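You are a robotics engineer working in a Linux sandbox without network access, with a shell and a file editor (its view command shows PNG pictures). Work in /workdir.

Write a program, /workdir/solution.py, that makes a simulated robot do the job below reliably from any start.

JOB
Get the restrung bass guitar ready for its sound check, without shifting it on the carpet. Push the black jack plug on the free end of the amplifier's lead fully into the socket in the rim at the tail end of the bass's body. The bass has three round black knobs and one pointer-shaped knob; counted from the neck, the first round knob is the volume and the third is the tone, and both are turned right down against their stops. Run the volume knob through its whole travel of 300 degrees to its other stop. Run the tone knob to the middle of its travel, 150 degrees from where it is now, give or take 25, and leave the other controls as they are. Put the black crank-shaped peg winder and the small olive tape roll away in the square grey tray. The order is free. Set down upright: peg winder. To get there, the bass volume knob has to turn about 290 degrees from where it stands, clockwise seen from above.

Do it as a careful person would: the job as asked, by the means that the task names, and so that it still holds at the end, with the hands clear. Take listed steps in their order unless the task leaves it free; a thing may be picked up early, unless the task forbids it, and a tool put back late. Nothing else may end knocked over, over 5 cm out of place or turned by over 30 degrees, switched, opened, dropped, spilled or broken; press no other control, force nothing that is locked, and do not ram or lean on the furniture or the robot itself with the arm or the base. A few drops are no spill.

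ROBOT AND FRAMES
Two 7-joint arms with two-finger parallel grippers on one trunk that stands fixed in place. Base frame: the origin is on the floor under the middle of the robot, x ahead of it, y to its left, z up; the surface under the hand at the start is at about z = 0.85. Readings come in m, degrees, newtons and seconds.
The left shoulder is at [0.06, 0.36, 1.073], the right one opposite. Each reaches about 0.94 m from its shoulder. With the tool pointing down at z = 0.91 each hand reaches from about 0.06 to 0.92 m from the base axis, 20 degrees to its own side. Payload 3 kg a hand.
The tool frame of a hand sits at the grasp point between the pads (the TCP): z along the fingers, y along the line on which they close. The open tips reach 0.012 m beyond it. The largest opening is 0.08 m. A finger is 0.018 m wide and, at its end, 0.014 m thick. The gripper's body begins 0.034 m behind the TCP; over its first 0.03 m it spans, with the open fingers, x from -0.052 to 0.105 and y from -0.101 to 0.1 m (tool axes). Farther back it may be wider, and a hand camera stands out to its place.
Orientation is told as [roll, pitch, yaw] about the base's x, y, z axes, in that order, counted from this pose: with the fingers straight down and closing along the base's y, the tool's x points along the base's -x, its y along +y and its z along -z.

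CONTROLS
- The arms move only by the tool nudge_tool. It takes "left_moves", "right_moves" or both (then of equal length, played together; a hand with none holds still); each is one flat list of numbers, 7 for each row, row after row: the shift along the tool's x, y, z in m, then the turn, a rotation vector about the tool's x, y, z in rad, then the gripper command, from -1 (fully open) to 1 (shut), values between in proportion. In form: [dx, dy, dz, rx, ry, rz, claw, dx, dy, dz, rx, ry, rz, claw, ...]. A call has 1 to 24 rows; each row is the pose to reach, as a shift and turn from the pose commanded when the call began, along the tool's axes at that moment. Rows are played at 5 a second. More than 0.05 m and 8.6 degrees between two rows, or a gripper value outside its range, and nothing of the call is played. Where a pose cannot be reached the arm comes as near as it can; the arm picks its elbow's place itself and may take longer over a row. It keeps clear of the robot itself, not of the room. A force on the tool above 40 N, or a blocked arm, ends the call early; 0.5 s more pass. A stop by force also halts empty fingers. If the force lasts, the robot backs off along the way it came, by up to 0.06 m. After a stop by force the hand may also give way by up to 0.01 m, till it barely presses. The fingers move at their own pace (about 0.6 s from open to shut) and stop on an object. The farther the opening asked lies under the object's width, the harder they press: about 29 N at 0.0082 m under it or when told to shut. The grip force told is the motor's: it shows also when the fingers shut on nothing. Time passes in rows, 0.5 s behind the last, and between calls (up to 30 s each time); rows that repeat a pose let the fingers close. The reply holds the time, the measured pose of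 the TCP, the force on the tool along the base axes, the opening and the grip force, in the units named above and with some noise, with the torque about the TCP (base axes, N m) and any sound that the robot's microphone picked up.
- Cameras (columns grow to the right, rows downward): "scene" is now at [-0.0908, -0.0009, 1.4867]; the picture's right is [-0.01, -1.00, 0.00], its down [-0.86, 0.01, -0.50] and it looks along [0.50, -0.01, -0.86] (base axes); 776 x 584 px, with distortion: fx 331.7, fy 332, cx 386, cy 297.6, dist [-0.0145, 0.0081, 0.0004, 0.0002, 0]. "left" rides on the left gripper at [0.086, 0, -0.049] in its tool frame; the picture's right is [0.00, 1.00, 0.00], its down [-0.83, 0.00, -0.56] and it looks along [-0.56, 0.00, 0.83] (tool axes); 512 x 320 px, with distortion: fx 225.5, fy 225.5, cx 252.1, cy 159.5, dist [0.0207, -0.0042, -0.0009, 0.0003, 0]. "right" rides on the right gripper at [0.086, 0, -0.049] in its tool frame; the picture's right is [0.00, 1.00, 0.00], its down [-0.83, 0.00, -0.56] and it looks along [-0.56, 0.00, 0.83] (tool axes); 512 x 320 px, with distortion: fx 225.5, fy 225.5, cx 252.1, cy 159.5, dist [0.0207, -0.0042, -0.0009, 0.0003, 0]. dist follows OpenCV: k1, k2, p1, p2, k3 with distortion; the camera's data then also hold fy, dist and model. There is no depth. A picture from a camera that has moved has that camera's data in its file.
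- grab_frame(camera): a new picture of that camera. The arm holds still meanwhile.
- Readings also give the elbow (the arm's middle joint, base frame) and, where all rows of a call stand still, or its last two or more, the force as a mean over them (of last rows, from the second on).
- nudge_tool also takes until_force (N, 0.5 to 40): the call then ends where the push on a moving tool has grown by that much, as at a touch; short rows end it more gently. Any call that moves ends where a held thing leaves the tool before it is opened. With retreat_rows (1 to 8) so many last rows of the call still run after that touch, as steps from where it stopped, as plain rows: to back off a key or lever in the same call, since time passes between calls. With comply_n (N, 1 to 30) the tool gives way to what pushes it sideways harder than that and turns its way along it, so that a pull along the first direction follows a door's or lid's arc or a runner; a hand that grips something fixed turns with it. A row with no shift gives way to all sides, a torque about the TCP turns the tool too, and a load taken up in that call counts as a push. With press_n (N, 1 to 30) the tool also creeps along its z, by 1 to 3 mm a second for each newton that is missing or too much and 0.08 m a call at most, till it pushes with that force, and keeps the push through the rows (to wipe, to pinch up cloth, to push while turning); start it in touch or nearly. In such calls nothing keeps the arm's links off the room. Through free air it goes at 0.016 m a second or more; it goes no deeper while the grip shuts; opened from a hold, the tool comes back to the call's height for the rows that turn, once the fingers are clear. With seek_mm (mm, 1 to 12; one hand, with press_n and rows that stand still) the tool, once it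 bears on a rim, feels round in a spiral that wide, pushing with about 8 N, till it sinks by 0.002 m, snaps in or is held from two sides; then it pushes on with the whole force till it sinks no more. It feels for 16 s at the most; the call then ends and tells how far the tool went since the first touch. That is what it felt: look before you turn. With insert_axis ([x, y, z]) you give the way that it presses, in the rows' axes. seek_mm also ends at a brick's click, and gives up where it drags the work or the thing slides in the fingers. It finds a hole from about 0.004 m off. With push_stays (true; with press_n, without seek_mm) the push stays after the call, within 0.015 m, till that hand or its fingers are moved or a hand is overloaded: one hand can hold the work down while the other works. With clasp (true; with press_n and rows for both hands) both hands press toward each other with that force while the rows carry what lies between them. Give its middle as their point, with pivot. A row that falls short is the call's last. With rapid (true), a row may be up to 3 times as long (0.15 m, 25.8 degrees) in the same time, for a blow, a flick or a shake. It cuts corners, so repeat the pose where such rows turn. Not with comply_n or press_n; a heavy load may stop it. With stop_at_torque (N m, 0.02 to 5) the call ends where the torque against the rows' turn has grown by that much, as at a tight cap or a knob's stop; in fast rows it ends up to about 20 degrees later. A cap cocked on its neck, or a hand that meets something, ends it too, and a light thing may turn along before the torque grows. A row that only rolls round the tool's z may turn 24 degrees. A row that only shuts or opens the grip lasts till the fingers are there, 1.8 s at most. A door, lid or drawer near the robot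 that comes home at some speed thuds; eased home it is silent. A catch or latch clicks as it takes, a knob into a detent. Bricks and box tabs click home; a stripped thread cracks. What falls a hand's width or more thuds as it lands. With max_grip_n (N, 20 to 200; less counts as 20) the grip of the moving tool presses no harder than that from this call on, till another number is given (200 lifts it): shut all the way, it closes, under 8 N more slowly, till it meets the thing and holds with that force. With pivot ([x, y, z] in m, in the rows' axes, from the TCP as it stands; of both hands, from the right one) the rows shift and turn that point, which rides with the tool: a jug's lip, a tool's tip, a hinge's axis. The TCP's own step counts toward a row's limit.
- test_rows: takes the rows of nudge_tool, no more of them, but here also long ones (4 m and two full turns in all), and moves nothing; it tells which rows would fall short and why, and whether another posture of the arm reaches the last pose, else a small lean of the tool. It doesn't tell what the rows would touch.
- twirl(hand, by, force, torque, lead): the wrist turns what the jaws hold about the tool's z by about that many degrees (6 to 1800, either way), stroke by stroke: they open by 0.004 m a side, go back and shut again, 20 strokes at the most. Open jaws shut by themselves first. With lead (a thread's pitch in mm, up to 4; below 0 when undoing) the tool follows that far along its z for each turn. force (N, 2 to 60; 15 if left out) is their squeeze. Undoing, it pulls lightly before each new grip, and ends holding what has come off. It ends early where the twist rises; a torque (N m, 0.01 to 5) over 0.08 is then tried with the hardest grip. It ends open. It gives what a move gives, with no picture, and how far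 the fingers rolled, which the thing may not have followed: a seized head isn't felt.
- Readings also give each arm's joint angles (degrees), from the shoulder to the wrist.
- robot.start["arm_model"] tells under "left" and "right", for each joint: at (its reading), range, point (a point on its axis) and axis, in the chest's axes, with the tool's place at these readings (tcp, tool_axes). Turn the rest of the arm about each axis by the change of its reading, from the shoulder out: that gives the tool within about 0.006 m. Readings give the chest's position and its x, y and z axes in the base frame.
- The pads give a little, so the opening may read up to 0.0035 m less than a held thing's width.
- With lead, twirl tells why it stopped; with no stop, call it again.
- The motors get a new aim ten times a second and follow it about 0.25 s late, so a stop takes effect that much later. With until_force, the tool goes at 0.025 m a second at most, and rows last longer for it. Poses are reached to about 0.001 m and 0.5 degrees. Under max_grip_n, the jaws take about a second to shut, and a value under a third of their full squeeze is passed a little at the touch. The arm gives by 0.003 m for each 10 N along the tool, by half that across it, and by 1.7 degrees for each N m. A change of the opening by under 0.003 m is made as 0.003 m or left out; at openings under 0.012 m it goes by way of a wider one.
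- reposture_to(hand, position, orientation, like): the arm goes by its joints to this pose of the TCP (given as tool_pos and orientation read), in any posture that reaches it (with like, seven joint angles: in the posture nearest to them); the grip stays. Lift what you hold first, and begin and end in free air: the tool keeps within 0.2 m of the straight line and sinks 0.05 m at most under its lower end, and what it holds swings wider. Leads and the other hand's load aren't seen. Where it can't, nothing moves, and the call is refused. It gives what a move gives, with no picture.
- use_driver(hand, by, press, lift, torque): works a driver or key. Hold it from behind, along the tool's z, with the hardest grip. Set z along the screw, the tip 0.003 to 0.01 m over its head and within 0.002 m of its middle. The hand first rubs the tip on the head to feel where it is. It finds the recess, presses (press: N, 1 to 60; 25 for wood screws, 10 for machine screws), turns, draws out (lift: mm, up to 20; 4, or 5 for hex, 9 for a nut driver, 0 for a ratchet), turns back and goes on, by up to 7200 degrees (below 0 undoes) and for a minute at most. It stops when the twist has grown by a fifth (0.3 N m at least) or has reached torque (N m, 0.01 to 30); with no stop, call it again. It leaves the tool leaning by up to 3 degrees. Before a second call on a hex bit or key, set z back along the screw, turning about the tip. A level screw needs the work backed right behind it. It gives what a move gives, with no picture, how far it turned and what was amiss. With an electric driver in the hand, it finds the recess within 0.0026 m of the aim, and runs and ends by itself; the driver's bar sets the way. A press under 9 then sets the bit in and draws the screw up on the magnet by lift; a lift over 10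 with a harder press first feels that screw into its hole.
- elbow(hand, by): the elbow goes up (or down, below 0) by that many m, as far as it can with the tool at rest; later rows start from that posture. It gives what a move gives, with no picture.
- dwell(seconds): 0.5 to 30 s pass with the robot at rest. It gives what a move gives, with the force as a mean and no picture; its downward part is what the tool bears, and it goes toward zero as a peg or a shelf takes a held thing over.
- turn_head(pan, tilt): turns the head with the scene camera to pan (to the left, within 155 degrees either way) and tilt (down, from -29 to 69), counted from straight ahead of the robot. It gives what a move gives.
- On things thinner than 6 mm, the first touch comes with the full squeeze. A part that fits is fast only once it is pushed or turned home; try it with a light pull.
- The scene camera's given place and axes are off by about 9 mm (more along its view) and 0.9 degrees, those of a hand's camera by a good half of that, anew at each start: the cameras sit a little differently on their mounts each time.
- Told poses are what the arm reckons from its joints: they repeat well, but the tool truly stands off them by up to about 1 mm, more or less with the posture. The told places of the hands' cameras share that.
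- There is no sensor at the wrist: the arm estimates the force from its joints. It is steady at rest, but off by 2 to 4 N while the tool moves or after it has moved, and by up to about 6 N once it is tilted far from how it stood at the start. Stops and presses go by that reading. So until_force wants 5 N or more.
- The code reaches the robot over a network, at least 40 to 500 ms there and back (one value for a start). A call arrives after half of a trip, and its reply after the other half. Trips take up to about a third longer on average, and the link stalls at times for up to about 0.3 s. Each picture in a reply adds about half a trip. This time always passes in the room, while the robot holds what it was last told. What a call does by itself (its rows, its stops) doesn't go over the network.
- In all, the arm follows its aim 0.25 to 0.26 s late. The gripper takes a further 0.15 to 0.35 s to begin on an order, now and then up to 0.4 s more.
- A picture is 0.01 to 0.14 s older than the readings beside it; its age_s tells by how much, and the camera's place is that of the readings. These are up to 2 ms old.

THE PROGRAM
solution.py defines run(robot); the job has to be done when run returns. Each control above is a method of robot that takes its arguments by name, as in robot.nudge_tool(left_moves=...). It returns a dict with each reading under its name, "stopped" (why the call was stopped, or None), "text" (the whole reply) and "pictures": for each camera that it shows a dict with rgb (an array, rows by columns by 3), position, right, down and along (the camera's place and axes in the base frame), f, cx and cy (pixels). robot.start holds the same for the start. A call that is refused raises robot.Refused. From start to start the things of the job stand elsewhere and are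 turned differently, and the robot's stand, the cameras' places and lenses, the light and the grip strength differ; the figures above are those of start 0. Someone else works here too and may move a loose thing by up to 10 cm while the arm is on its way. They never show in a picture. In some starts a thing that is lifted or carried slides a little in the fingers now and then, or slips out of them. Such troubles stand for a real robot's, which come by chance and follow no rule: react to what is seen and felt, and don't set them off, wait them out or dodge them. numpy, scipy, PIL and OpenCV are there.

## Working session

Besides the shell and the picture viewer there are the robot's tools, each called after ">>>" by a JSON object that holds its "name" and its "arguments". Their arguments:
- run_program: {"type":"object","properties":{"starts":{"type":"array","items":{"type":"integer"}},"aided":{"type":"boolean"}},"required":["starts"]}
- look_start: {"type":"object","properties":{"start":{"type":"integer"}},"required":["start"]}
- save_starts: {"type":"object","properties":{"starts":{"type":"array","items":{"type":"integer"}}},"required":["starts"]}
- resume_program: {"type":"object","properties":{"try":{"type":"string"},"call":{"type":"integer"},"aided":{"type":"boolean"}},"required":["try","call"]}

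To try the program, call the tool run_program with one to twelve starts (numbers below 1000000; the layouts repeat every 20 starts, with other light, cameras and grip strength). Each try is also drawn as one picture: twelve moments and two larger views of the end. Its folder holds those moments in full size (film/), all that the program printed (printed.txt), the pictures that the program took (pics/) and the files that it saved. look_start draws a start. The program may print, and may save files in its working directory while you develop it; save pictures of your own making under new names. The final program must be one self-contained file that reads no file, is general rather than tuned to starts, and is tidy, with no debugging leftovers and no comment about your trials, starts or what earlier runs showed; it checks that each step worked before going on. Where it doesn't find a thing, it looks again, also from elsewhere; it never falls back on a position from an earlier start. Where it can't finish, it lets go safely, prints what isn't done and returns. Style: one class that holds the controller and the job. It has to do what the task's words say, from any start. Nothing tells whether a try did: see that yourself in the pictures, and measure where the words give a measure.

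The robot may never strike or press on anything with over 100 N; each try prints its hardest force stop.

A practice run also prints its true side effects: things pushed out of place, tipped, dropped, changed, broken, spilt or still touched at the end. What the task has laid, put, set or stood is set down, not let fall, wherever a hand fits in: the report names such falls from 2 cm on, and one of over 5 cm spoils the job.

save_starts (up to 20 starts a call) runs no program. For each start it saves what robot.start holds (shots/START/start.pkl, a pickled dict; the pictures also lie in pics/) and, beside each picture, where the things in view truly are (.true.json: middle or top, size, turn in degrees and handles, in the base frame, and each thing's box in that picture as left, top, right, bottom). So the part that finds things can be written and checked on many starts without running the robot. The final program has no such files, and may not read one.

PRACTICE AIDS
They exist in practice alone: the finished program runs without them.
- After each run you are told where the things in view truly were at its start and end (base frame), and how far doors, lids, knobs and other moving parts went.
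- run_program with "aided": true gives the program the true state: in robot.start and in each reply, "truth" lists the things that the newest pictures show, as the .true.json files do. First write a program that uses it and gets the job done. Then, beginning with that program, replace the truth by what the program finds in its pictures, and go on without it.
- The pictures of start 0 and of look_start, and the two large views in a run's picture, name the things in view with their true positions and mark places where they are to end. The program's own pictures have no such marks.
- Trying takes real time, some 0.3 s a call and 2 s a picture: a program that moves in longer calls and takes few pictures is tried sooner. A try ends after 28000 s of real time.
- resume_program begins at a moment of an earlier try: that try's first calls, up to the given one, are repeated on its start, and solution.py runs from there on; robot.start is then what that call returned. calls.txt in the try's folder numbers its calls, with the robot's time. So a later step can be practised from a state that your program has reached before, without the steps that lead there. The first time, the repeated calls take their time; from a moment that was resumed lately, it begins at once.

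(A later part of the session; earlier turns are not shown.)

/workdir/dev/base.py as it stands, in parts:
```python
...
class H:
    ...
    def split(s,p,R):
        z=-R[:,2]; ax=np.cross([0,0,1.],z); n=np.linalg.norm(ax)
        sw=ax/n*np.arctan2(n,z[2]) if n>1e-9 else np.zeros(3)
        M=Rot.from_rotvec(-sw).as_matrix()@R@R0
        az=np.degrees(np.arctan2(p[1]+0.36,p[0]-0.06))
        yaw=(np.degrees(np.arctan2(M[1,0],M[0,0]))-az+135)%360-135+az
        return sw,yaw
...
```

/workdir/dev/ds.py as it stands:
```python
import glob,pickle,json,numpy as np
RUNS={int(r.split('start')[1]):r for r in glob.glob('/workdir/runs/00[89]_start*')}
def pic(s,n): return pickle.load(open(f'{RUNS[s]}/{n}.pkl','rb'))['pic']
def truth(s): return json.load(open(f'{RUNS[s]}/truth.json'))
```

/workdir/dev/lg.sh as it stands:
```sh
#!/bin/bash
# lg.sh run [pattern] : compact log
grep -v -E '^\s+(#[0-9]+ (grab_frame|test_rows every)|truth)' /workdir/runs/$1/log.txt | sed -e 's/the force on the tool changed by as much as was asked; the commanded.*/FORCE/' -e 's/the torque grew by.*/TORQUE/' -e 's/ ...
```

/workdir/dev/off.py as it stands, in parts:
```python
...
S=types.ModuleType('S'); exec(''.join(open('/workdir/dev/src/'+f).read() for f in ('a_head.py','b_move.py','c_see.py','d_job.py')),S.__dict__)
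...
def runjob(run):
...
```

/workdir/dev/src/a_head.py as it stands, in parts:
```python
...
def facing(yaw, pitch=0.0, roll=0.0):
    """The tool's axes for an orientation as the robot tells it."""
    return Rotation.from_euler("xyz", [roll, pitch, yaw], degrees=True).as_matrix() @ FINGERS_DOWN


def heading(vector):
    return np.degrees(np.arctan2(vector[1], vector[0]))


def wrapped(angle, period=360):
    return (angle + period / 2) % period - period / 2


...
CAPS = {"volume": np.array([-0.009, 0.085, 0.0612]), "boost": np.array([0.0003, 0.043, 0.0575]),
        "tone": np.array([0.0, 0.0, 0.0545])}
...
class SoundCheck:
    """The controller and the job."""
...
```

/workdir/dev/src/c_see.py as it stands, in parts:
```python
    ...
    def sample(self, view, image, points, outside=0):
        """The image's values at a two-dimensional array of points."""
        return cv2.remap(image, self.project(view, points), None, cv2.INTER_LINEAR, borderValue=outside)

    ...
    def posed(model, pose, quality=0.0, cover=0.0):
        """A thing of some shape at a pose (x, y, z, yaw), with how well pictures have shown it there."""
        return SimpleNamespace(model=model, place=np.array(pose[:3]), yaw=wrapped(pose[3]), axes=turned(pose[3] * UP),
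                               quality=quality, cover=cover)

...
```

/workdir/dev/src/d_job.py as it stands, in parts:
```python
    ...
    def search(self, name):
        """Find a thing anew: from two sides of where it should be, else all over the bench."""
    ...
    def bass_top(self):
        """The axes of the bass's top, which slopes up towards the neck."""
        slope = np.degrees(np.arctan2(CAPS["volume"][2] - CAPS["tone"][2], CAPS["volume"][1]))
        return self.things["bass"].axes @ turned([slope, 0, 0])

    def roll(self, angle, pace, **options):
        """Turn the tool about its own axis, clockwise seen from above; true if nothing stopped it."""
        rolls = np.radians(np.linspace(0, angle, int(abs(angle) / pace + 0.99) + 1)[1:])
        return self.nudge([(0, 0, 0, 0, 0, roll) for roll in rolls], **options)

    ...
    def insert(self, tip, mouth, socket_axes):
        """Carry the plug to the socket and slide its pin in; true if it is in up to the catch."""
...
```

```bash
cd /workdir/dev; W=170 ./lg.sh 016_start55 | awk '/read_knobs/{f=1} f' | head -75; echo; W=230 ./lg.sh 016_start74 | grep -E "read_knobs|turn_knob"; echo; W=150 ./lg.sh 016_start67 | grep -vE "^   #" | head -80
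```

```text
   98.9 read_knobs() -> {volume:Thing([0.6226,-0.0519,0.9138] 0 q0.79 c272 line 330),boost:Thing([0.632,-0.0942,0.9102] 0 q0.84 c253 line 310),tone:Thing([0.6317,-0.1363,
   #57 r [0.632,-0.1391,0.9385] [-1.8,-4.1,116.0] F[-0.4,-0.6,2.1] M0.02 gap 0.08  
   #58 r [0.6319,-0.1393,0.9385] [-1.8,-4.0,116.1] F[-0.5,-0.8,1.7] M0.01 gap 0.0347  
   #59 r [0.6317,-0.136,0.9085] [-1.8,-4.0,116.1] F[3.0,0.0,1.6] M-0.07 gap 0.0347 {'until_force': 8} 
   #60 r [0.6321,-0.136,0.9082] [-2.2,-3.8,116.1] F[4.2,2.2,2.9] M0.01 gap 0.0244 {'max_grip_n': 20} 
   #61 r [0.6337,-0.1379,0.9084] [3.2,-3.3,40.9] F[5.7,-1.7,0.4] M-0.05 gap 0.0231  
   #62 r [0.6337,-0.1378,0.9084] [3.2,-3.3,40.9] F[0.8,2.1,0.3] M-0.03 gap 0.0351  
   #63 r [0.6316,-0.1352,0.9087] [-1.9,-3.9,116.2] F[0.6,0.5,-0.6] M0.02 gap 0.0351  
   #64 r [0.632,-0.1356,0.9077] [-2.0,-3.8,116.0] F[0.4,2.3,0.1] M0.05 gap 0.025 {'max_grip_n': 20} 
   #65 r [0.6331,-0.1383,0.9081] [3.0,-3.0,40.6] F[6.7,-3.1,2.1] M-0.06 gap 0.0231  
   #66 r [0.6331,-0.1382,0.9081] [3.0,-3.0,40.5] F[1.7,0.5,2.1] M-0.06 gap 0.0342  
   #67 r [0.6307,-0.1369,0.9382] [3.0,-3.0,41.0] F[0.2,1.7,0.1] M-0.08 gap 0.0342  
  123.5 turn_knob([Thing([0.6317,-0.1363,0.9072] 0 q0.77 c252 line 328)]) -> False
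   #68 r [0.6294,-0.1372,0.9598] [3.0,-3.0,41.0] F[0.3,1.7,-0.5] M-0.07 gap 0.0342  
   #69 r [0.6232,-0.0532,0.9449] [-3.6,-3.3,140.2] F[1.0,0.6,1.8] M-0.01 gap 0.0342  
   #70 r [0.6233,-0.0534,0.945] [-3.6,-3.3,140.1] F[0.8,0.6,1.9] M-0.02 gap 0.0342  
   #71 r [0.623,-0.0531,0.9146] [-3.2,-3.0,140.1] F[-1.6,1.9,1.6] M0.11 gap 0.0342 {'until_force': 8} 
   #72 r [0.6236,-0.0522,0.9152] [-3.4,-2.8,140.0] F[2.3,1.7,2.5] M-0.12 gap 0.0244 {'max_grip_n': 20} 
   #73 r [0.624,-0.0522,0.9156] [1.5,-4.2,69.7] F[4.9,0.8,2.8] M-0.1 gap 0.0241  
   #74 r [0.623,-0.0523,0.9146] [1.4,-4.2,69.6] F[0.6,0.3,1.5] M-0.1 gap 0.0342  
   #75 r [0.6227,-0.0524,0.915] [-3.2,-2.6,140.5] F[0.7,0.0,0.6] M-0.1 gap 0.0342  
   #76 r [0.6232,-0.0519,0.9151] [-3.7,-2.5,140.3] F[3.1,2.5,1.9] M0.06 gap 0.0239 {'max_grip_n': 20} 
   #77 r [0.624,-0.0516,0.9157] [1.3,-4.4,69.8] F[4.9,2.4,1.3] M-0.12 gap 0.0229  
   #78 r [0.624,-0.0516,0.9157] [1.3,-4.4,69.9] F[-1.0,0.0,1.3] M-0.1 gap 0.0349  
   #79 r [0.622,-0.0529,0.9147] [-3.3,-2.7,140.6] F[2.7,-0.4,0.3] M-0.02 gap 0.0349  
   #80 r [0.6231,-0.0516,0.9153] [-3.4,-2.7,140.3] F[1.9,3.3,0.7] M-0.03 gap 0.0248 {'max_grip_n': 20} 
   #81 r [0.6244,-0.0517,0.9156] [1.3,-4.2,69.6] F[6.5,4.4,1.1] M-0.06 gap 0.0248  
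   #82 r [0.6244,-0.0517,0.9156] [1.3,-4.2,69.6] F[-0.5,0.7,1.2] M-0.05 gap 0.0347  
   #83 r [0.6223,-0.0522,0.9146] [-3.7,-2.7,140.6] F[0.5,0.3,1.7] M-0.07 gap 0.0347  
   #84 r [0.6226,-0.0514,0.9153] [-3.4,-3.0,140.4] F[2.1,3.7,1.4] M-0.06 gap 0.0231 {'max_grip_n': 20} 
   #85 r [0.6243,-0.0512,0.9153] [1.3,-4.6,69.6] F[6.9,6.3,1.0] M-0.05 gap 0.0231  
   #86 r [0.6243,-0.0512,0.9152] [1.4,-4.5,69.6] F[-0.9,0.3,0.9] M-0.05 gap 0.0349  
   #87 r [0.6224,-0.0524,0.9149] [-3.3,-2.6,140.6] F[0.3,0.1,0.7] M-0.15 gap 0.0349  
   #88 r [0.6233,-0.0518,0.9148] [-3.4,-2.7,140.4] F[0.0,2.3,1.2] M-0.15 gap 0.025 {'max_grip_n': 20} 
   #89 r [0.6233,-0.0518,0.9149] [-3.4,-3.0,134.4] F[-0.2,1.8,0.7] M0.06 gap 0.0248 {'stop_at_torque': 0.15} stopped in row 6 (right hand): TORQUE
   #90 r [0.6234,-0.0518,0.9149] [-3.4,-3.0,134.4] F[0.0,1.1,0.7] M0.05 gap 0.0349  
   #91 r [0.623,-0.0522,0.9149] [-3.7,-2.6,140.4] F[0.3,0.1,1.4] M0.0 gap 0.0349  
   #92 r [0.6231,-0.0518,0.9149] [-3.8,-2.6,140.3] F[1.2,0.4,0.2] M-0.09 gap 0.0246 {'max_grip_n': 20} 
   #93 r [0.6233,-0.0515,0.9152] [-2.9,-3.3,127.5] F[-0.9,-1.0,2.7] M-0.03 gap 0.0246 {'stop_at_torque': 0.15} stopped in row 11 (right hand): TORQUE
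   #94 r [0.6233,-0.0515,0.9152] [-2.9,-3.3,127.5] F[-0.7,-0.4,2.2] M-0.03 gap 0.0347  
   #95 r [0.6221,-0.0543,0.9452] [-2.9,-3.3,127.5] F[-1.1,0.8,-1.0] M-0.13 gap 0.0347  
  182.7 turn_knob([Thing([0.6226,-0.0519,0.9138] 0 q0.79 c272 line 330)]) -> True
   #96 r [0.622,-0.0544,0.9595] [-2.8,-3.3,127.5] F[-0.8,-0.4,2.0] M-0.17 gap 0.0796  
   #97 r [0.6282,-0.0942,0.9701] [-0.2,0.0,-24.9] F[0.5,0.9,1.3] M-0.07 gap 0.0796  
   #99 r [0.6278,-0.0945,0.9702] [-0.4,0.1,133.9] F[0.4,1.8,2.3] M-0.08 gap 0.0796  
   #100 r [0.6275,-0.0944,0.9701] [-0.4,0.2,155.4] F[0.0,1.5,0.7] M-0.1 gap 0.0796  
  196.9 read_knobs() -> {volume:Thing([0.6225,-0.0521,0.9136] 0 q0.79 c266 line 30),boost:Thing([0.6319,-0.0943,0.9102] 0 q0.85 c250 line 310),tone:Thing([0.6318,-0.1364,
   #102 r [0.6317,-0.1383,0.9383] [3.5,-2.5,40.8] F[0.8,0.0,-0.5] M0.0 gap 0.0796  
   #103 r [0.6313,-0.1385,0.9381] [3.5,-2.5,40.9] F[-0.9,1.1,0.8] M-0.02 gap 0.034  
   #104 r [0.6318,-0.1371,0.908] [3.5,-3.2,41.3] F[-0.1,1.3,1.8] M0.01 gap 0.034 {'until_force': 8} 
   #105 r [0.6331,-0.1384,0.9085] [3.5,-3.2,41.0] F[1.4,-2.8,1.3] M-0.06 gap 0.0231 {'max_grip_n': 20} 
   #106 r [0.6331,-0.1385,0.9086] [1.8,-4.3,65.2] F[1.9,-3.1,0.9] M0.05 gap 0.0231  
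   #107 r [0.6331,-0.1385,0.9085] [1.7,-4.3,65.3] F[-0.1,0.4,0.4] M0.03 gap 0.0351  
   #108 r [0.6303,-0.1376,0.9384] [1.7,-4.4,65.3] F[-1.0,0.9,0.6] M0.01 gap 0.0351  
  213.7 turn_knob([Thing([0.6318,-0.1364,0.9072] 0 q0.77 c247 line 154)]) -> False
   #109 r [0.6307,-0.137,0.9593] [1.7,-4.4,65.3] F[0.8,1.1,0.8] M-0.05 gap 0.0796  
   #110 r [0.6283,-0.0941,0.9698] [0.0,0.2,-25.1] F[0.4,-1.2,-1.1] M-0.14 gap 0.0796  
   #112 r [0.6272,-0.0943,0.97] [0.1,0.0,134.1] F[-0.8,1.9,0.0] M-0.19 gap 0.0796  
   #113 r [0.6279,-0.0952,0.9705] [0.0,0.1,155.8] F[0.8,0.6,1.0] M0.08 gap 0.0796  
  226.3 read_knobs() -> {volume:Thing([0.6224,-0.0519,0.9136] 0 q0.79 c267 line 30),boost:Thing([0.6317,-0.0941,0.9102] 0 q0.85 c249 line 310),tone:Thing([0.6315,-0.1362,
   #115 r [0.5443,-0.3485,0.9605] [-0.1,0.0,90.1] F[0.4,0.9,0.8] M-0.05 gap 0.0796  
   #117 r [0.5463,-0.3484,0.9603] [-0.2,0.0,-74.9] F[2.6,3.2,0.3] M-0.11 gap 0.0796  
   #118 r [0.5463,-0.3484,0.9603] [-0.3,-0.1,-89.6] F[0.6,0.1,0.4] M-0.11 gap 0.0796  
  237.0 seek([plug]) -> True
           = Thing([0.5462,-0.3496,0.85] -0 q0.87 c654)
   #120 r [0.6467,-0.2566,0.9592] [3.4,-0.5,68.8] F[0.1,1.3,0.6] M-0.04 gap 0.0796  
   #121 r [0.6957,-0.2097,0.9279] [-0.1,-4.9,147.6] F[-0.6,-0.2,0.6] M-0.04 gap 0.0796  
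   #123 r [0.6774,-0.2253,0.913] [-0.1,-11.9,107.6] F[2.1,2.3,1.8] M0.06 gap 0.0796  
  250.4 find_socket() -> [[0.6662,-0.1917,0.868],arr]
   #125 r [0.6775,-0.2245,0.9602] [-0.1,-11.9,107.8] F[-0.1,-0.2,0.2] M-0.15 gap 0.0796  
   #126 r [0.5344,-0.3491,0.9605] [0.1,-0.1,-0.4] F[0.4,0.0,1.1] M-0.11 gap 0.0796  
  256.5 still_there([plug]) -> True
           = Thing([0.5447,-0.3491,0.85] -0 q0.78 c301)
   #128 r [0.5317,-0.3492,0.8829] [-0.1,0.2,-0.3] F[0.4,1.9,1.3] M0.08 gap 0.0376  
   #130 r [0.5325,-0.3495,0.8636] [-0.1,0.3,-0.3] F[1.9,0.8,0.8] M-0.07 gap 0.0275 {'until_force': 8} 

  114.6 read_knobs() -> {volume:Thing([0.6232,-0.151,0.9134] 0 q0.75 c223 line 330),boost:Thing([0.6328,-0.1948,0.909] 0 q0.80 c210 line 142),tone:Thing([0.6331,-0.238,0.9068] 0 q0.78 c215 line 328)}
  135.5 turn_knob([Thing([0.6331,-0.238,0.9068] 0 q0.78 c215 line 328)]) -> False
  183.1 turn_knob([Thing([0.6232,-0.151,0.9134] 0 q0.75 c223 line 330)]) -> True
  196.8 read_knobs() -> {volume:Thing([0.6234,-0.1516,0.9134] 0 q0.76 c227 line 28),boost:Thing([0.633,-0.1949,0.9095] 0 q0.83 c215 line 312),tone:Thing([0.6331,-0.2381,0.9065] 0 q0.81 c218 line 168)}
  210.9 turn_knob([Thing([0.6331,-0.2381,0.9065] 0 q0.81 c218 line 168)]) -> False
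  222.5 read_knobs() -> {volume:Thing([0.6233,-0.1513,0.913] 0 q0.76 c225 line 28),boost:Thing([0.6329,-0.1947,0.9091] 0 q0.83 c212 line 310),tone:Thing([0.6331,-0.2378,0.9065] 0 q0.81 c216 line 176)}

   17.9 seek([amplifier]) -> True
           = Thing([0.8782,-0.6654,0.85] 1 q0.85 c2930)
   17.9 seek([bass]) -> True
           = Thing([0.7323,-0.1886,0.85] -0 q0.84 c347)
   17.9 seek([plug]) -> True
           = Thing([0.6475,-0.4018,0.85] -0 q0.78 c440)
   17.9 seek([tray]) -> True
           = Thing([0.5001,-0.7759,0.85] 10 q0.98 c2051)
   17.9 seek([tape]) -> True
           = Thing([0.7851,-0.7485,0.85] 0 q0.82 c137)
   17.9 seek([winder]) -> True
           = Thing([0.5176,-0.4739,0.85] -123 q0.72 c823)
   17.9 grasps([tape]) -> [Plan({'cost': 1.999,'pitch': -15,'yaw': 330.0})]
   17.9 grasps([winder]) -> [Plan({'cost': 0.043,'pitch': 0,'yaw': -32.739})]
   30.2 still_there([tape]) -> True
           = Thing([0.7846,-0.7487,0.85] 0 q0.94 c341)
   34.2 take([tape]) -> False
           = Thing([0.7846,-0.7487,0.85] 0 q0.94 c341)
   34.2 stow([tape]) -> None
   39.3 seek([tape]) -> True
           = Thing([0.8344,-0.6728,0.85] 0 q0.86 c304)
   39.3 search([tape]) -> None
   39.3 grasps([tape]) -> [Plan({'cost': 11.607,'pitch': -15,'yaw': 15.0})]
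   39.3 grasps([winder]) -> [Plan({'cost': 0.043,'pitch': 0,'yaw': -32.739})]
   44.5 still_there([winder]) -> True
           = Thing([0.5167,-0.4732,0.85] -123 q0.87 c739)
   50.0 take([winder]) -> True
           = Thing([0.5167,-0.4732,0.85] -123 q0.87 c739)
   55.2 still_there([tray]) -> True
           = Thing([0.4992,-0.7757,0.85] 10 q0.98 c3261)
   62.1 stow([winder]) -> None
   67.3 seek([tray]) -> True
           = Thing([0.4999,-0.7764,0.85] 10 q0.94 c4970)
   67.3 seek([winder]) -> True
           = Thing([0.4735,-0.8065,0.854] -109 q0.70 c783)
   67.3 search([winder]) -> None
   67.3 grasps([tape]) -> [Plan({'cost': 18.334,'pitch': -15,'yaw': 15.0})]
   71.9 still_there([tape]) -> True
           = Thing([0.835,-0.6726,0.85] 0 q0.91 c197)
   78.3 take([tape]) -> True
           = Thing([0.835,-0.6726,0.85] 0 q0.91 c197)
   83.6 still_there([tray]) -> True
           = Thing([0.5007,-0.7764,0.85] 10 q0.75 c9192)
   89.6 stow([tape]) -> None
   95.7 seek([tray]) -> True
           = Thing([0.4988,-0.7761,0.85] 10 q0.92 c6595)
   95.7 seek([tape]) -> True
           = Thing([0.5228,-0.7674,0.854] -5 q0.85 c365)
   95.7 search([tape]) -> None
  107.4 read_knobs() -> {volume:Thing([0.7239,-0.1023,0.9107] 0 q0.79 c229 line 330),boost:Thing([0.7337,-0.1454,0.9074] 0 q0.84 c215 line 310),tone:T
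  130.2 turn_knob([Thing([0.7333,-0.1883,0.9045] 0 q0.76 c213 line 328)]) -> False
  185.8 turn_knob([Thing([0.7239,-0.1023,0.9107] 0 q0.79 c229 line 330)]) -> True
  200.0 read_knobs() -> {volume:Thing([0.724,-0.1025,0.9102] 0 q0.76 c228 line 34),boost:Thing([0.7337,-0.1456,0.9074] 0 q0.83 c216 line 308),tone:Thi
  209.8 seek([plug]) -> True
           = Thing([0.6482,-0.401,0.85] 0 q0.90 c672)
  222.0 find_socket() -> [[0.7679,-0.244,0.868],arr]
  227.6 still_there([plug]) -> True
           = Thing([0.6465,-0.4008,0.85] 0 q0.75 c276)
  232.7 take([plug]) -> True
           = Thing([0.6465,-0.4008,0.85] 0 q0.75 c276)
  232.7 take_plug() -> [-0.0428,0.0,0.0075]
  241.3 insert() -> True
  249.6 hold_bass() -> None
  259.9 push_home() -> True
  270.3 plug_is_home() -> True
END 272.5
```

```bash
cd /workdir/dev; for s in 78 79 67 61 72 74 71 55; do echo "== $s"; W=200 ./lg.sh 016_start$s | grep -E "stop_at_torque|read_knobs" | sed -E 's/Thing\(\[[^]]*\] 0 q[0-9.]* c[0-9]* //g' | cut -c1-150; done; W=150 ./lg.sh 016_start67 | awk '/67.3 grasps/{f=1} f' | head -16
```

```text
== 78
   89.1 read_knobs() -> {volume:line 328),boost:line 310),tone:line 326)}
   #89 r [0.6745,-0.1022,0.9117] [-2.3,-4.1,121.5] F[-0.1,-0.4,-1.0] M-0.09 gap 0.026 {'stop_at_torque': 0.15} stopped in row 15 (right hand): TORQUE
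  170.2 read_knobs() -> {volume:line 28),boost:line 308),tone:line 180)}
== 79
   95.3 read_knobs() -> {volume:line 330),boost:line 310),tone:line 328)
   #89 r [0.7244,-0.0522,0.9128] [-2.3,-3.9,122.5] F[0.4,0.9,-0.8] M-0.01 gap 0.0258 {'stop_at_torque': 0.15} stopped in row 14 (right hand): TORQUE
  178.3 read_knobs() -> {volume:line 30),boost:line 308),tone:line 180)}
== 67
  107.4 read_knobs() -> {volume:line 330),boost:line 310),tone:line 328
   #99 r [0.7244,-0.1013,0.9115] [-2.8,-3.3,129.2] F[-0.5,-1.8,0.4] M0.19 gap 0.0264 {'stop_at_torque': 0.15} stopped in row 9 (right hand): TORQUE
   #103 r [0.7243,-0.1014,0.9115] [-3.2,-2.9,135.1] F[-0.1,-1.5,0.3] M0.03 gap 0.0256 {'stop_at_torque': 0.15} stopped in row 4 (right hand): TORQUE
   #107 r [0.7246,-0.1016,0.9114] [-3.3,-2.6,137.7] F[0.2,-0.4,-0.1] M-0.1 gap 0.0252 {'stop_at_torque': 0.15} stopped in row 4 (right hand): TORQUE
  200.0 read_knobs() -> {volume:line 34),boost:line 308),tone:line 180)}
== 61
   93.6 read_knobs() -> {volume:line 326),boost:line 308),tone:line 328
   #89 r [0.6745,-0.0522,0.9133] [-2.7,-3.7,122.1] F[0.9,0.2,0.6] M0.11 gap 0.0257 {'stop_at_torque': 0.15} stopped in row 13 (right hand): TORQUE
  177.7 read_knobs() -> {volume:line 30),boost:line 308),tone:line 178)}
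== 72
   88.6 read_knobs() -> {volume:line 328),boost:line 310),tone:line 328)}
   #89 r [0.6744,-0.0017,0.913] [-3.3,-3.1,138.8] F[-1.6,0.8,-1.0] M-0.09 gap 0.0257 {'stop_at_torque': 0.15} stopped in row 3 (right hand): TORQUE
   #93 r [0.6745,-0.0017,0.913] [-2.6,-3.8,127.3] F[-0.5,1.1,-0.2] M0.05 gap 0.0257 {'stop_at_torque': 0.15} stopped in row 11 (right hand): TORQUE
   #97 r [0.6744,-0.0017,0.913] [-3.1,-3.2,137.8] F[-0.8,1.6,-0.9] M0.05 gap 0.0246 {'stop_at_torque': 0.15} stopped in row 3 (right hand): TORQUE
  174.4 read_knobs() -> {volume:line 28),boost:line 310),tone:line 178)}
== 74
  114.6 read_knobs() -> {volume:line 330),boost:line 142),tone:line 328)}
   #105 r [0.6241,-0.1511,0.9142] [-2.6,-3.4,122.9] F[-0.6,-1.3,0.7] M-0.11 gap 0.0251 {'stop_at_torque': 0.15} stopped in row 13 (right hand): TORQUE
  196.8 read_knobs() -> {volume:line 28),boost:line 312),tone:line 168)}
  222.5 read_knobs() -> {volume:line 28),boost:line 310),tone:line 176)}
== 71
   83.8 read_knobs() -> {volume:line 328),boost:line 310),tone:line 330)
   #89 r [0.6742,-0.1015,0.912] [-3.3,-3.0,136.9] F[0.3,-0.2,-0.8] M0.04 gap 0.0259 {'stop_at_torque': 0.15} stopped in row 3 (right hand): TORQUE
   #93 r [0.674,-0.1015,0.9124] [-2.7,-3.6,125.3] F[0.9,0.6,0.1] M0.08 gap 0.0259 {'stop_at_torque': 0.15} stopped in row 12 (right hand): TORQUE
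  165.4 read_knobs() -> {volume:line 30),boost:line 310),tone:line 178)}
== 55
   98.9 read_knobs() -> {volume:line 330),boost:line 310),tone:line 328)
   #89 r [0.6233,-0.0518,0.9149] [-3.4,-3.0,134.4] F[-0.2,1.8,0.7] M0.06 gap 0.0248 {'stop_at_torque': 0.15} stopped in row 6 (right hand): TORQUE
   #93 r [0.6233,-0.0515,0.9152] [-2.9,-3.3,127.5] F[-0.9,-1.0,2.7] M-0.03 gap 0.0246 {'stop_at_torque': 0.15} stopped in row 11 (right hand): TORQUE
  196.9 read_knobs() -> {volume:line 30),boost:line 310),tone:line 154)
  226.3 read_knobs() -> {volume:line 30),boost:line 310),tone:line 178)
   67.3 grasps([tape]) -> [Plan({'cost': 18.334,'pitch': -15,'yaw': 15.0})]
   #43 r [0.764,-0.6921,0.9587] [-0.1,-14.7,15.0] F[0.0,-2.1,1.2] M0.09 gap 0.0792  
   71.9 still_there([tape]) -> True
           = Thing([0.835,-0.6726,0.85] 0 q0.91 c197)
   #45 r [0.8282,-0.6744,0.8906] [-0.1,-14.8,15.0] F[-0.6,-0.8,1.3] M0.13 gap 0.0432  
   #47 r [0.8351,-0.6726,0.8677] [0.2,-15.4,14.9] F[-2.7,-1.8,2.2] M0.15 gap 0.0432 {'until_force': 8} 
   #48 r [0.8352,-0.6727,0.8673] [0.2,-15.4,14.9] F[-2.7,-1.8,2.0] M0.16 gap 0.0264 {'max_grip_n': 20} 
   78.3 take([tape]) -> True
           = Thing([0.835,-0.6726,0.85] 0 q0.91 c197)
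   #49 r [0.8353,-0.6724,0.9017] [0.3,-15.4,14.9] F[-0.7,-0.5,0.3] M0.03 gap 0.0264  
   #51 r [0.5222,-0.7663,0.9032] [-0.2,-15.0,9.9] F[0.5,-0.4,0.5] M0.08 gap 0.0264  
   83.6 still_there([tray]) -> True
           = Thing([0.5007,-0.7764,0.85] 10 q0.75 c9192)
   #53 r [0.5242,-0.7664,0.8848] [-0.2,-15.0,9.9] F[-0.7,-0.6,3.1] M0.04 gap 0.0264  
   #54 r [0.5233,-0.7665,0.8709] [0.1,-15.0,9.5] F[0.8,-0.6,1.9] M-0.05 gap 0.0264 {'until_force': 7} 
   #55 r [0.5232,-0.766,0.8706] [0.1,-15.0,9.5] F[1.2,-1.0,1.5] M0.02 gap 0.0356  
```

```bash
cd /workdir/dev; for s in 78 67 55; do echo "== $s"; W=210 ./lg.sh 016_start$s | awk '/take_plug/{f=1} f' | cut -c1-210; done
```

```text
== 78
  202.6 take_plug() -> [-0.0417,0.0,0.0085]
   #116 r [0.7526,-0.2859,0.8738] [-0.2,-3.2,127.8] F[-0.4,-0.9,-1.3] M-0.07 gap 0.011  
   #118 r [0.7301,-0.2556,0.875] [0.2,-3.5,127.7] F[-0.7,-0.9,-3.1] M-0.03 gap 0.0108 {'until_force': 8} 
  211.1 insert() -> True
   #119 l [0.5041,-0.1131,0.9244] [0.1,0.1,0.2] F[0.1,-0.4,2.0] M0.05 gap 0.0  
   #120 l [0.5046,-0.1134,0.9091] [0.1,0.0,0.2] F[-0.6,-1.8,2.9] M0.0 gap 0.0 {'until_force': 6} stopped in row 7 (left hand): FORCE
   #121 l [0.5046,-0.1134,0.9089] [0.2,-0.4,0.2] F[-1.9,-0.3,20.2] M0.27 gap 0.0 {'press_n': 20,'comply_n': 3,'push_stays': True} 
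  219.1 hold_bass() -> None
   #122 r [0.7266,-0.2535,0.877] [-0.1,-2.8,127.4] F[19.4,-13.3,-5.9] M-0.17 gap 0.0108 {'press_n': 24,'insert_axis': [-1,0,0]} heard: snap
   #123 r [0.7268,-0.2536,0.8768] [0.1,-3.3,127.8] F[0.5,-2.6,-1.8] M-0.21 gap 0.0108 {'press_n': 2,'insert_axis': [-1,0,0]} 
   #124 l [0.5041,-0.1119,1.0409] [0.2,0.0,0.1] F[1.0,-0.4,2.2] M-0.14 gap 0.0  
   #125 l [0.4203,0.2972,1.2806] [0.2,0.0,0.1] F[-2.0,-2.6,1.5] M-0.05 gap 0.0  
  230.0 push_home() -> True
   #126 r [0.7271,-0.2527,0.8766] [0.2,-3.4,127.8] F[-0.9,-0.8,-0.8] M-0.07 gap 0.02  
   #127 r [0.7285,-0.2546,0.9113] [0.2,-3.3,127.8] F[1.3,0.0,-1.6] M-0.14 gap 0.02  
   #128 r [0.7285,-0.2548,0.9602] [0.2,-3.3,127.9] F[1.0,1.2,-0.5] M-0.12 gap 0.08  
   #129 r [0.7126,-0.2754,0.9283] [0.3,0.2,77.6] F[0.2,0.4,-0.1] M-0.08 gap 0.08  
   #131 r [0.7546,-0.2497,0.9276] [-0.1,0.3,168.0] F[0.5,-0.7,-1.2] M-0.16 gap 0.08  
  240.8 plug_is_home() -> True
   #133 r [0.7545,-0.2514,1.1001] [-0.1,0.2,167.8] F[2.0,0.4,-1.1] M-0.04 gap 0.08  
END 242.8
== 67
  232.7 take_plug() -> [-0.0428,0.0,0.0075]
   #135 r [0.8022,-0.2885,0.8724] [-0.2,-3.2,127.4] F[-0.5,-2.1,0.9] M-0.1 gap 0.0112  
   #137 r [0.7804,-0.2587,0.8752] [0.1,-3.5,127.7] F[1.6,0.7,0.7] M-0.18 gap 0.0112 {'until_force': 8} stopped in row 10 (right hand): FORCE
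  241.3 insert() -> True
   #138 l [0.5527,-0.1144,0.9249] [-0.1,-0.1,-0.1] F[0.0,0.2,0.9] M0.13 gap 0.0  
   #139 l [0.5534,-0.1136,0.9091] [-0.1,-0.1,-0.1] F[-1.3,1.9,1.0] M0.24 gap 0.0 {'until_force': 6} stopped in row 7 (left hand): FORCE
   #140 l [0.5535,-0.1139,0.9087] [1.0,0.0,-0.1] F[-1.3,4.2,21.2] M0.11 gap 0.0 {'press_n': 20,'comply_n': 3,'push_stays': True} 
  249.6 hold_bass() -> None
   #141 r [0.7783,-0.2555,0.8759] [-0.3,-2.9,127.4] F[25.0,-13.1,-4.7] M-0.17 gap 0.011 {'press_n': 24,'insert_axis': [-1,0,0]} heard: snap
   #142 r [0.7786,-0.2555,0.8756] [0.0,-3.5,128.0] F[2.5,-0.9,-1.0] M-0.15 gap 0.011 {'press_n': 2,'insert_axis': [-1,0,0]} 
   #143 l [0.5535,-0.112,1.0397] [0.6,0.0,-0.1] F[0.9,0.9,0.3] M0.1 gap 0.0  
   #144 l [0.4194,0.2977,1.2807] [0.1,0.1,0.1] F[0.2,0.2,0.2] M-0.07 gap 0.0  
  259.9 push_home() -> True
   #145 r [0.7788,-0.2565,0.8754] [0.1,-3.5,127.9] F[0.1,-2.9,-0.5] M-0.09 gap 0.02  
   #146 r [0.7801,-0.2588,0.9101] [0.1,-3.5,127.9] F[0.1,-1.6,1.1] M-0.19 gap 0.02  
   #147 r [0.7797,-0.258,0.9602] [-0.1,-3.4,128.0] F[-2.0,-0.3,2.0] M-0.03 gap 0.0796  
   #148 r [0.7615,-0.2778,0.9279] [0.3,-0.1,77.3] F[0.5,-1.8,0.3] M-0.08 gap 0.0796  
   #150 r [0.8027,-0.2506,0.9282] [0.1,0.0,167.9] F[1.0,-5.4,-0.6] M-0.15 gap 0.0796  
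  270.3 plug_is_home() -> True
   #152 r [0.8016,-0.2504,1.0997] [0.1,0.0,167.7] F[-0.1,-1.2,1.3] M-0.23 gap 0.0796  
END 272.5
== 55
  262.8 take_plug() -> [-0.0426,0.0,0.0074]
   #133 r [0.699,-0.2349,0.8735] [-0.4,-3.3,127.7] F[0.8,0.6,-0.3] M-0.08 gap 0.0111  
   #135 r [0.6792,-0.2084,0.8756] [-0.1,-3.4,127.6] F[4.9,-0.9,0.6] M-0.02 gap 0.0111 {'until_force': 8} 
  272.6 insert() -> True
   #136 l [0.4511,-0.0619,0.9242] [0.0,0.2,-0.2] F[0.9,-1.4,0.2] M0.08 gap 0.0  
   #137 l [0.4516,-0.0618,0.9093] [0.0,-0.3,0.3] F[1.5,0.9,1.0] M0.03 gap 0.0 {'until_force': 6} stopped in row 8 (left hand): FORCE
   #138 l [0.4517,-0.062,0.9089] [1.0,0.0,0.3] F[-1.2,3.5,19.9] M-0.13 gap 0.0 {'press_n': 20,'comply_n': 3,'push_stays': True} 
  281.0 hold_bass() -> None
   #139 r [0.6757,-0.2027,0.877] [-0.4,-2.9,127.2] F[20.8,-14.1,-1.2] M-0.02 gap 0.0109 {'press_n': 24,'insert_axis': [-1,0,0]} heard: snap
   #140 r [0.6758,-0.2027,0.8768] [-0.2,-3.3,127.7] F[4.2,-1.2,2.2] M0.01 gap 0.0109 {'press_n': 2,'insert_axis': [-1,0,0]} 
   #141 l [0.4508,-0.0601,1.0406] [0.7,0.1,0.2] F[1.8,0.1,-0.7] M-0.21 gap 0.0  
   #142 l [0.4194,0.2995,1.28] [0.1,-0.3,-0.1] F[2.1,-1.5,-2.3] M-0.14 gap 0.0  
  291.6 push_home() -> True
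   #143 r [0.6758,-0.2017,0.877] [-0.1,-3.4,127.7] F[1.0,-1.7,0.0] M0.01 gap 0.0199  
   #144 r [0.6754,-0.2034,0.9104] [-0.1,-3.5,127.7] F[-0.9,1.7,-0.9] M-0.07 gap 0.0199  
   #145 r [0.6753,-0.2028,0.9601] [-0.1,-3.4,127.7] F[1.3,-0.3,1.2] M-0.1 gap 0.08  
   #146 r [0.6591,-0.225,0.9285] [0.0,0.0,77.2] F[0.7,1.2,4.2] M0.1 gap 0.08  
   #148 r [0.7004,-0.1983,0.9272] [0.0,0.0,168.0] F[-0.3,0.5,-0.1] M-0.07 gap 0.08  
  304.7 plug_is_home() -> True
   #150 r [0.7003,-0.1986,1.1011] [0.0,0.1,167.8] F[1.1,1.3,0.8] M-0.03 gap 0.08  
END 307.3
```

```bash
cd /workdir/dev; cat off.py | head -60; grep -n "truth" ../runs/016_start55/log.txt | sed -n '8,12p;24,30p' | cut -c1-260; ls ../runs | tail -40 | tr '\n' ' '
```

```text
import sys,time,importlib; sys.path.insert(0,'/workdir/dev'); sys.path.insert(0,'/workdir')
from ds import *
import types,numpy as np,cv2
S=types.ModuleType('S'); exec(''.join(open('/workdir/dev/src/'+f).read() for f in ('a_head.py','b_move.py','c_see.py','d_job.py')),S.__dict__)
def new():
    return S.SoundCheck(types.SimpleNamespace(start={'right_tool_pos':[0.55,-0.45,1.15],'right_orientation':[0,15,90],'right_finger_gap':0.08}))
def off(s):
    T=truth(s); o=np.array(T['bass tone knob']['centre'])-[0.684,-0.187,0.898]; return (o/0.05).round()*0.05
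def job(s,names='s0 s1 s2 s3'):
    j=new(); V={n:j.add_view(pic(s,n),0.08) for n in 's0 s1 s2 s3 k0 k1 j0 j1 p0 p1 w0 w1 t0 g0'.split()}
    sv=[V[n] for n in names.split()]; j.calibrate(sv); j.learn_wood(sv[:4]); return j,V,sv
from geo import load
import glob,re
from mont import mont
def runjob(run):
    j=new(); fs=sorted(glob.glob(f'/workdir/runs/{run}/pics/*_right.png'))[1:]; gaps={}; g=0.08
    for l in open(f'/workdir/runs/{run}/log.txt'):
        m=re.match(r'\s+#(\d+) r .* gap ([\d.]+)',l)
        if m: g=float(m[2])
        m=re.match(r'\s+#(\d+) grab',l)
        if m: gaps[int(m[1])]=g
    num=lambda f:int(f.split('/')[-1][:3])
    sv=[j.add_view(load(f),0.08) for f in fs[:5]]; j.learn_wood(sv); j.calibrate(sv)
    V={n:j.add_view(load(f),g) for f,(n,g) in zip(fs,gaps.items())}
    return j,V,sv
def draw(j,v,ths,im=None,z=1):
    im=cv2.resize(v.rgb if im is None else im,None,fx=z,fy=z,interpolation=cv2.INTER_CUBIC)
    for t in ths:
        for p in t.model.parts: cv2.polylines(im,[cv2.convexHull((((j.project(v,p@t.axes.T+t.place)+.5)*z-.5)*16).astype(np.int32))],True,(255,0,0),1,shift=4)
    return im
48:        truth jack [0.533, -0.35, 0.856] -90.0 90; peg [0.607, -0.551, 0.887] -91.0 0; tape [0.452, -0.554, 0.894] 142.0 0; grey [0.434, -0.553, 0.862] -99.0 0
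59:        truth jack [0.533, -0.35, 0.856] -90.0 90; peg [0.607, -0.551, 0.887] -91.0 0; tape [0.453, -0.555, 0.863] 142.0 0; grey [0.434, -0.553, 0.862] -99.0 0
62:        truth jack [0.533, -0.35, 0.856] -90.0 90; peg [0.607, -0.551, 0.887] -91.0 0; tape [0.453, -0.555, 0.863] 142.0 0; grey [0.434, -0.553, 0.862] -99.0 0
72:        truth jack [0.533, -0.35, 0.856] -90.0 90; peg [0.607, -0.551, 0.887] -91.0 0; tape [0.453, -0.555, 0.863] 142.0 0; grey [0.434, -0.553, 0.862] -99.0 0
77:        truth jack [0.533, -0.35, 0.856] -90.0 90; peg [0.607, -0.551, 0.887] -91.0 0; tape [0.453, -0.555, 0.863] 142.0 0; grey [0.434, -0.553, 0.862] -99.0 0
193:        truth jack [0.533, -0.35, 0.856] -90.0 90; peg [0.417, -0.559, 0.891] -101.0 0; tape [0.453, -0.555, 0.863] 142.0 0
196:        truth jack [0.533, -0.35, 0.856] -90.0 90; peg [0.417, -0.559, 0.891] -101.0 0; tape [0.453, -0.555, 0.863] 142.0 0
201:        truth jack [0.533, -0.35, 0.856] -90.0 90; peg [0.417, -0.559, 0.891] -101.0 0; tape [0.453, -0.555, 0.863] 142.0 0; grey [0.434, -0.553, 0.862] -99.0 0
206:        truth jack [0.533, -0.35, 0.856] -90.0 90; peg [0.417, -0.559, 0.891] -101.0 0; tape [0.453, -0.555, 0.863] 142.0 0; grey [0.434, -0.553, 0.862] -99.0 0
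213:        truth jack [0.533, -0.349, 0.856] -90.0 90; peg [0.417, -0.559, 0.891] -101.0 0; tape [0.453, -0.555, 0.863] 142.0 0; grey [0.434, -0.553, 0.862] -99.0 0
216:        truth jack [0.7, -0.235, 0.866] 38.0 93; peg [0.417, -0.559, 0.891] -101.0 0; tape [0.453, -0.555, 0.863] 142.0 0
233:        truth jack [0.68, -0.207, 0.868] 38.0 93; peg [0.417, -0.559, 0.891] -101.0 0; tape [0.453, -0.555, 0.863] 142.0 0
008_start27 008_start28 008_start29 009_start30 009_start31 009_start32 009_start33 009_start34 009_start35 009_start36 009_start37 009_start38 009_start39 010_start40 011_start41 011_start58 012_start41 012_start58 013_start42 013_start43 013_start44 013_start45 013_start46 013_start47 013_start48 013_start49 014_start42 014_start47 015_start50 015_start51 015_start52 015_start53 016_start55 016_start61 016_start67 016_start71 016_start72 016_start74 016_start78 016_start79 
```

```bash
cd /workdir/dev; cat > slide.py <<'E'
# in-hand offsets of held things (truth) at pictures taken while holding
import re,glob,sys,numpy as np
sys.path.insert(0,'/workdir/dev')
from off import S
for f in sorted(glob.glob('/workdir/runs/%s/log.txt'%sys.argv[1])):
    pose=None; last={}; out=[]; held=None
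    for l in open(f):
        m=re.match(r'\s+#(\d+) r (\[.*?\]) (\[.*?\]) .* gap ([\d.]+)',l)
        if m:
            p=np.array(eval(m[2])); o=eval(m[3]); pose=(p,S.facing(o[2],o[1],o[0])); gap=float(m[4]); n=m[1]
        m=re.search(r'take\(\[(\w+)\]\) -> True',l)
        if m:
            held={'tape':'tape','winder':'peg','plug':'jack'}[m[1]]; g0=gap
            ref=(last[held][0]-pose[0])@pose[1] if held in last else None
        if 'truth' in l:
            for t in l.split('truth')[1].split(';'):
                m=re.match(r'\s*(\w+) (\[.*?\]) (\S+) (\S+)',t)
                if m: last[m[1]]=(np.array(eval(m[2])),m[3],m[4])
            if held and gap<g0+0.003 and held in l and ref is not None:
                out.append('%s#%s %s tilt %s'%(held,n,np.round(((last[held][0]-pose[0])@pose[1]-ref)*1000).astype(int).tolist(),last[held][2]))
            elif held and gap>g0+0.003: held=None
    print(f.split('/')[-2],' | '.join(out))
E
python3 slide.py '01[1-6]*'
```

```text
011_start41 tape#21 [0, -1, -1] tilt 0 | peg#41 [0, -3, -1] tilt 1 | jack#399 [0, 0, -1] tilt 90 | jack#402 [0, 0, -1] tilt 93
011_start58 tape#21 [0, 0, 0] tilt 1 | peg#41 [0, -1, 0] tilt 1 | jack#248 [0, -2, -1] tilt 90 | jack#251 [0, -2, 0] tilt 93
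012_start41 
012_start58 
013_start42 tape#21 [-1, -1, 0] tilt 0 | peg#41 [1, -1, 0] tilt 2 | jack#130 [0, -3, -1] tilt 90 | jack#133 [1, -1, -1] tilt 93
013_start43 tape#21 [0, 0, 0] tilt 0 | peg#41 [0, 1, 0] tilt 0 | jack#117 [0, 0, 0] tilt 90 | jack#120 [0, 1, 0] tilt 93
013_start44 tape#31 [0, 3, 0] tilt 0 | peg#51 [0, 1, 1] tilt 0 | jack#127 [1, 1, 0] tilt 89 | jack#130 [1, 3, 0] tilt 93
013_start45 tape#21 [1, 0, 0] tilt 0 | peg#41 [-1, -1, 1] tilt 0 | jack#131 [0, 0, -1] tilt 90 | jack#134 [-1, 0, 0] tilt 93
013_start46 tape#21 [0, 0, 0] tilt 0 | peg#41 [0, 1, 0] tilt 1 | jack#117 [0, 0, 0] tilt 90 | jack#120 [0, -1, -1] tilt 93
013_start47 tape#21 [0, -1, 0] tilt 0 | peg#41 [0, 0, 0] tilt 0 | jack#117 [1, -3, 0] tilt 91 | jack#120 [1, -2, -1] tilt 94
013_start48 tape#21 [0, -1, 0] tilt 0 | peg#41 [0, -1, -1] tilt 0 | jack#117 [1, -2, 0] tilt 90 | jack#120 [0, -2, 0] tilt 92
013_start49 tape#21 [0, 0, 0] tilt 1 | peg#41 [1, -1, 0] tilt 1 | jack#117 [0, 0, -1] tilt 90 | jack#120 [1, 0, -1] tilt 93
014_start42 jack#33 [1, -3, 0] tilt 90 | jack#35 [2, -1, -1] tilt 93 | jack#77 [-1, 1, -2] tilt 83 | jack#79 [-1, 2, -2] tilt 86
014_start47 jack#33 [1, -2, 0] tilt 90 | jack#35 [0, -2, 0] tilt 94 | jack#115 [0, -1, 0] tilt 87 | jack#117 [0, -2, 0] tilt 89
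015_start50 tape#38 [0, 0, -1] tilt 1
015_start51 tape#38 [1, 0, 0] tilt 0 | peg#94 [1, -1, 0] tilt 0
015_start52 tape#38 [-1, 1, 0] tilt 0 | peg#136 [0, 0, 0] tilt 0
015_start53 tape#38 [0, -2, 0] tilt 0 | peg#93 [0, -1, -1] tilt 0
016_start55 tape#21 [0, 1, 0] tilt 0 | peg#41 [0, 1, 1] tilt 0 | jack#131 [0, 1, 0] tilt 90 | jack#133 [2, 0, 0] tilt 93
016_start61 tape#21 [0, 1, -1] tilt 0 | peg#41 [1, 2, 0] tilt 1 | jack#114 [0, 0, -1] tilt 90 | jack#116 [-1, -2, -1] tilt 93
016_start67 peg#31 [0, -2, 0] tilt 0 | tape#51 [-1, -1, 0] tilt 1 | jack#133 [0, -1, -1] tilt 90 | jack#135 [1, 0, 0] tilt 93
016_start71 tape#21 [-1, -1, 0] tilt 0 | peg#41 [0, 0, 0] tilt 0 | jack#118 [0, -1, 0] tilt 90 | jack#120 [0, 0, 0] tilt 93
016_start72 tape#21 [0, 1, -1] tilt 0 | peg#41 [1, 1, 0] tilt 0 | jack#123 [0, 0, -1] tilt 90 | jack#125 [-1, 0, 0] tilt 94
016_start74 tape#31 [1, 2, -1] tilt 0 | tape#34 [0, 1, 0] tilt 0 | tape#37 [0, 1, -1] tilt 0 | peg#57 [1, 1, -1] tilt 1 | jack#143 [0, 0, -1] tilt 90 | jack#145 [-2, 0, -2] tilt 94
016_start78 tape#21 [-1, 3, 1] tilt 4 | peg#41 [-1, 1, 0] tilt 0 | jack#114 [0, 1, 0] tilt 90 | jack#116 [1, 1, 0] tilt 93
016_start79 tape#21 [0, 3, 0] tilt 6 | peg#41 [0, 0, 0] tilt 0 | jack#114 [0, -1, -1] tilt 90 | jack#116 [0, -1, -1] tilt 93
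```

```bash
cd /workdir/dev; cat > t12.py <<'E'
from off import *
import sys
from multiprocessing import Pool
def prof(j,cap,views):
    angles, radii = np.meshgrid(np.radians(np.arange(0, 360, 2)), np.linspace(0.009, 0.012, 4))
    ring = np.stack([radii * np.cos(angles), radii * np.sin(angles), np.full_like(radii, -0.0005)], -1)
    profile = 0
    for view in views:
        blue = j.sample(view, view.rgb[..., 2].astype(np.float32), cap.place + ring @ j.bass_top().T)
        ridge = blue - np.maximum(np.roll(blue, 8, 1), np.roll(blue, -8, 1))
        profile += np.sort(ridge, 0)[:3].mean(0) / blue.max()
    return profile
def one(run):
    j,V,sv=runjob(run); out=[]; last=[]; ims=[]
    for l in open(f'/workdir/runs/{run}/log.txt'):
        m=re.match(r'\s+#(\d+) grab',l)
        if m: last.append(int(m[1]))
        if 'read_knobs' in l:
            caps={n:S.SoundCheck.posed(S.CAP,(*eval(p),0)) for n,p in re.findall(r'(\w+): ?Thing\((\[.*?\])',l)}
            yaw=S.heading(caps['volume'].place-caps['tone'].place)-S.heading(S.CAPS['volume'])
            j.things['bass']=j.posed(S.KNOBS,(*caps['tone'].place[:2],0.85,yaw))
            vs=[V[k] for k in last[-2:]]
            for n,c in caps.items():
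                p=prof(j,c,vs); k=p.argmax(); far=abs(S.wrapped(2*(np.arange(180)-k)))>24
                out.append('%s %3d %.2f/%.2f'%(n[0],2*k,p[k],p[far].max()))
    return run+' '+' | '.join(out)
if __name__=='__main__':
    runs=[f.split('/')[-2] for f in sorted(glob.glob('/workdir/runs/01[36]*/log.txt'))]
    with Pool(4) as P:
        for r in P.map(one,runs): print(r)
E
nproc; python3 t12.py
```

```text
2
013_start42 v 328 0.74/0.09 | b 308 0.73/0.10 | t 328 0.60/0.04 | v  38 0.41/0.10 | b 306 0.58/-0.00 | t 176 0.36/0.04 | v  30 0.50/0.11 | b 308 0.67/0.02 | t 176 0.51/0.06
013_start43 v 330 1.14/0.05 | b 308 0.87/0.06 | t 328 0.80/0.13 | v  32 0.72/0.06 | b 310 0.91/0.05 | t 178 0.73/0.04
013_start44 v 330 1.16/0.09 | b 308 0.91/0.05 | t 328 0.90/0.11 | v  30 0.95/0.03 | b 310 0.82/0.07 | t 180 0.96/0.02
013_start45 v 330 0.89/0.09 | b 310 0.60/0.07 | t 328 0.68/0.15 | v  46 0.61/0.08 | b 310 0.65/0.07 | t 178 0.67/0.03 | v  36 0.81/0.10 | b 310 0.65/0.04 | t 176 0.71/0.04
013_start46 v 326 0.68/0.05 | b 308 0.41/0.07 | t 328 0.59/0.14 | v  30 0.85/0.04 | b 308 0.41/0.06 | t 178 0.69/0.06
013_start47 v 330 0.70/0.13 | b 308 0.69/0.08 | t 324 0.65/0.18 | v  28 0.65/0.10 | b 308 0.80/0.07 | t 180 0.56/0.04
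013_start48 v 330 0.74/0.06 | b 308 0.45/0.06 | t 328 0.65/0.17 | v  32 0.97/0.04 | b 308 0.45/0.10 | t 178 0.80/0.06
013_start49 v 330 0.86/0.05 | b 308 0.84/0.06 | t 328 0.73/0.12 | v  28 0.81/0.07 | b 310 0.86/0.11 | t 182 0.80/0.01
016_start55 v 330 1.13/0.04 | b 310 0.85/0.03 | t 328 0.92/0.13 | v  30 0.96/0.05 | b 310 0.98/0.02 | t 154 0.81/0.03 | v  30 0.95/0.03 | b 310 0.97/0.02 | t 178 0.91/0.04
016_start61 v 324 0.58/0.00 | b 308 0.59/0.01 | t 328 0.71/0.11 | v  30 1.03/0.06 | b 308 0.40/0.04 | t 178 0.84/0.05
016_start67 v 330 0.87/0.07 | b 310 0.91/0.06 | t 328 0.74/0.10 | v  34 0.42/0.06 | b 308 0.89/0.05 | t 180 0.58/0.10
016_start71 v 328 0.93/-0.00 | b 310 0.74/0.06 | t 330 0.88/0.06 | v  30 0.99/0.07 | b 310 0.74/0.05 | t 178 0.99/0.02
016_start72 v 328 0.92/0.05 | b 308 0.79/0.03 | t 328 0.83/0.14 | v  28 1.00/0.07 | b 310 0.74/0.03 | t 178 0.83/0.09
016_start74 v 330 0.19/0.09 | b 142 0.09/0.07 | t 328 0.42/0.08 | v  28 0.54/0.12 | b 312 0.26/0.08 | t 168 0.45/0.05 | v  28 0.51/0.07 | b 310 0.19/0.10 | t 176 0.54/0.03
016_start78 v 328 1.08/0.04 | b 310 0.76/0.07 | t 328 0.81/0.13 | v  28 0.91/0.07 | b 308 0.76/0.08 | t 180 0.86/0.04
016_start79 v 330 1.17/0.01 | b 308 0.91/0.03 | t 328 0.83/0.12 | v  30 0.87/0.08 | b 308 0.88/0.07 | t 178 0.87/0.03
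```

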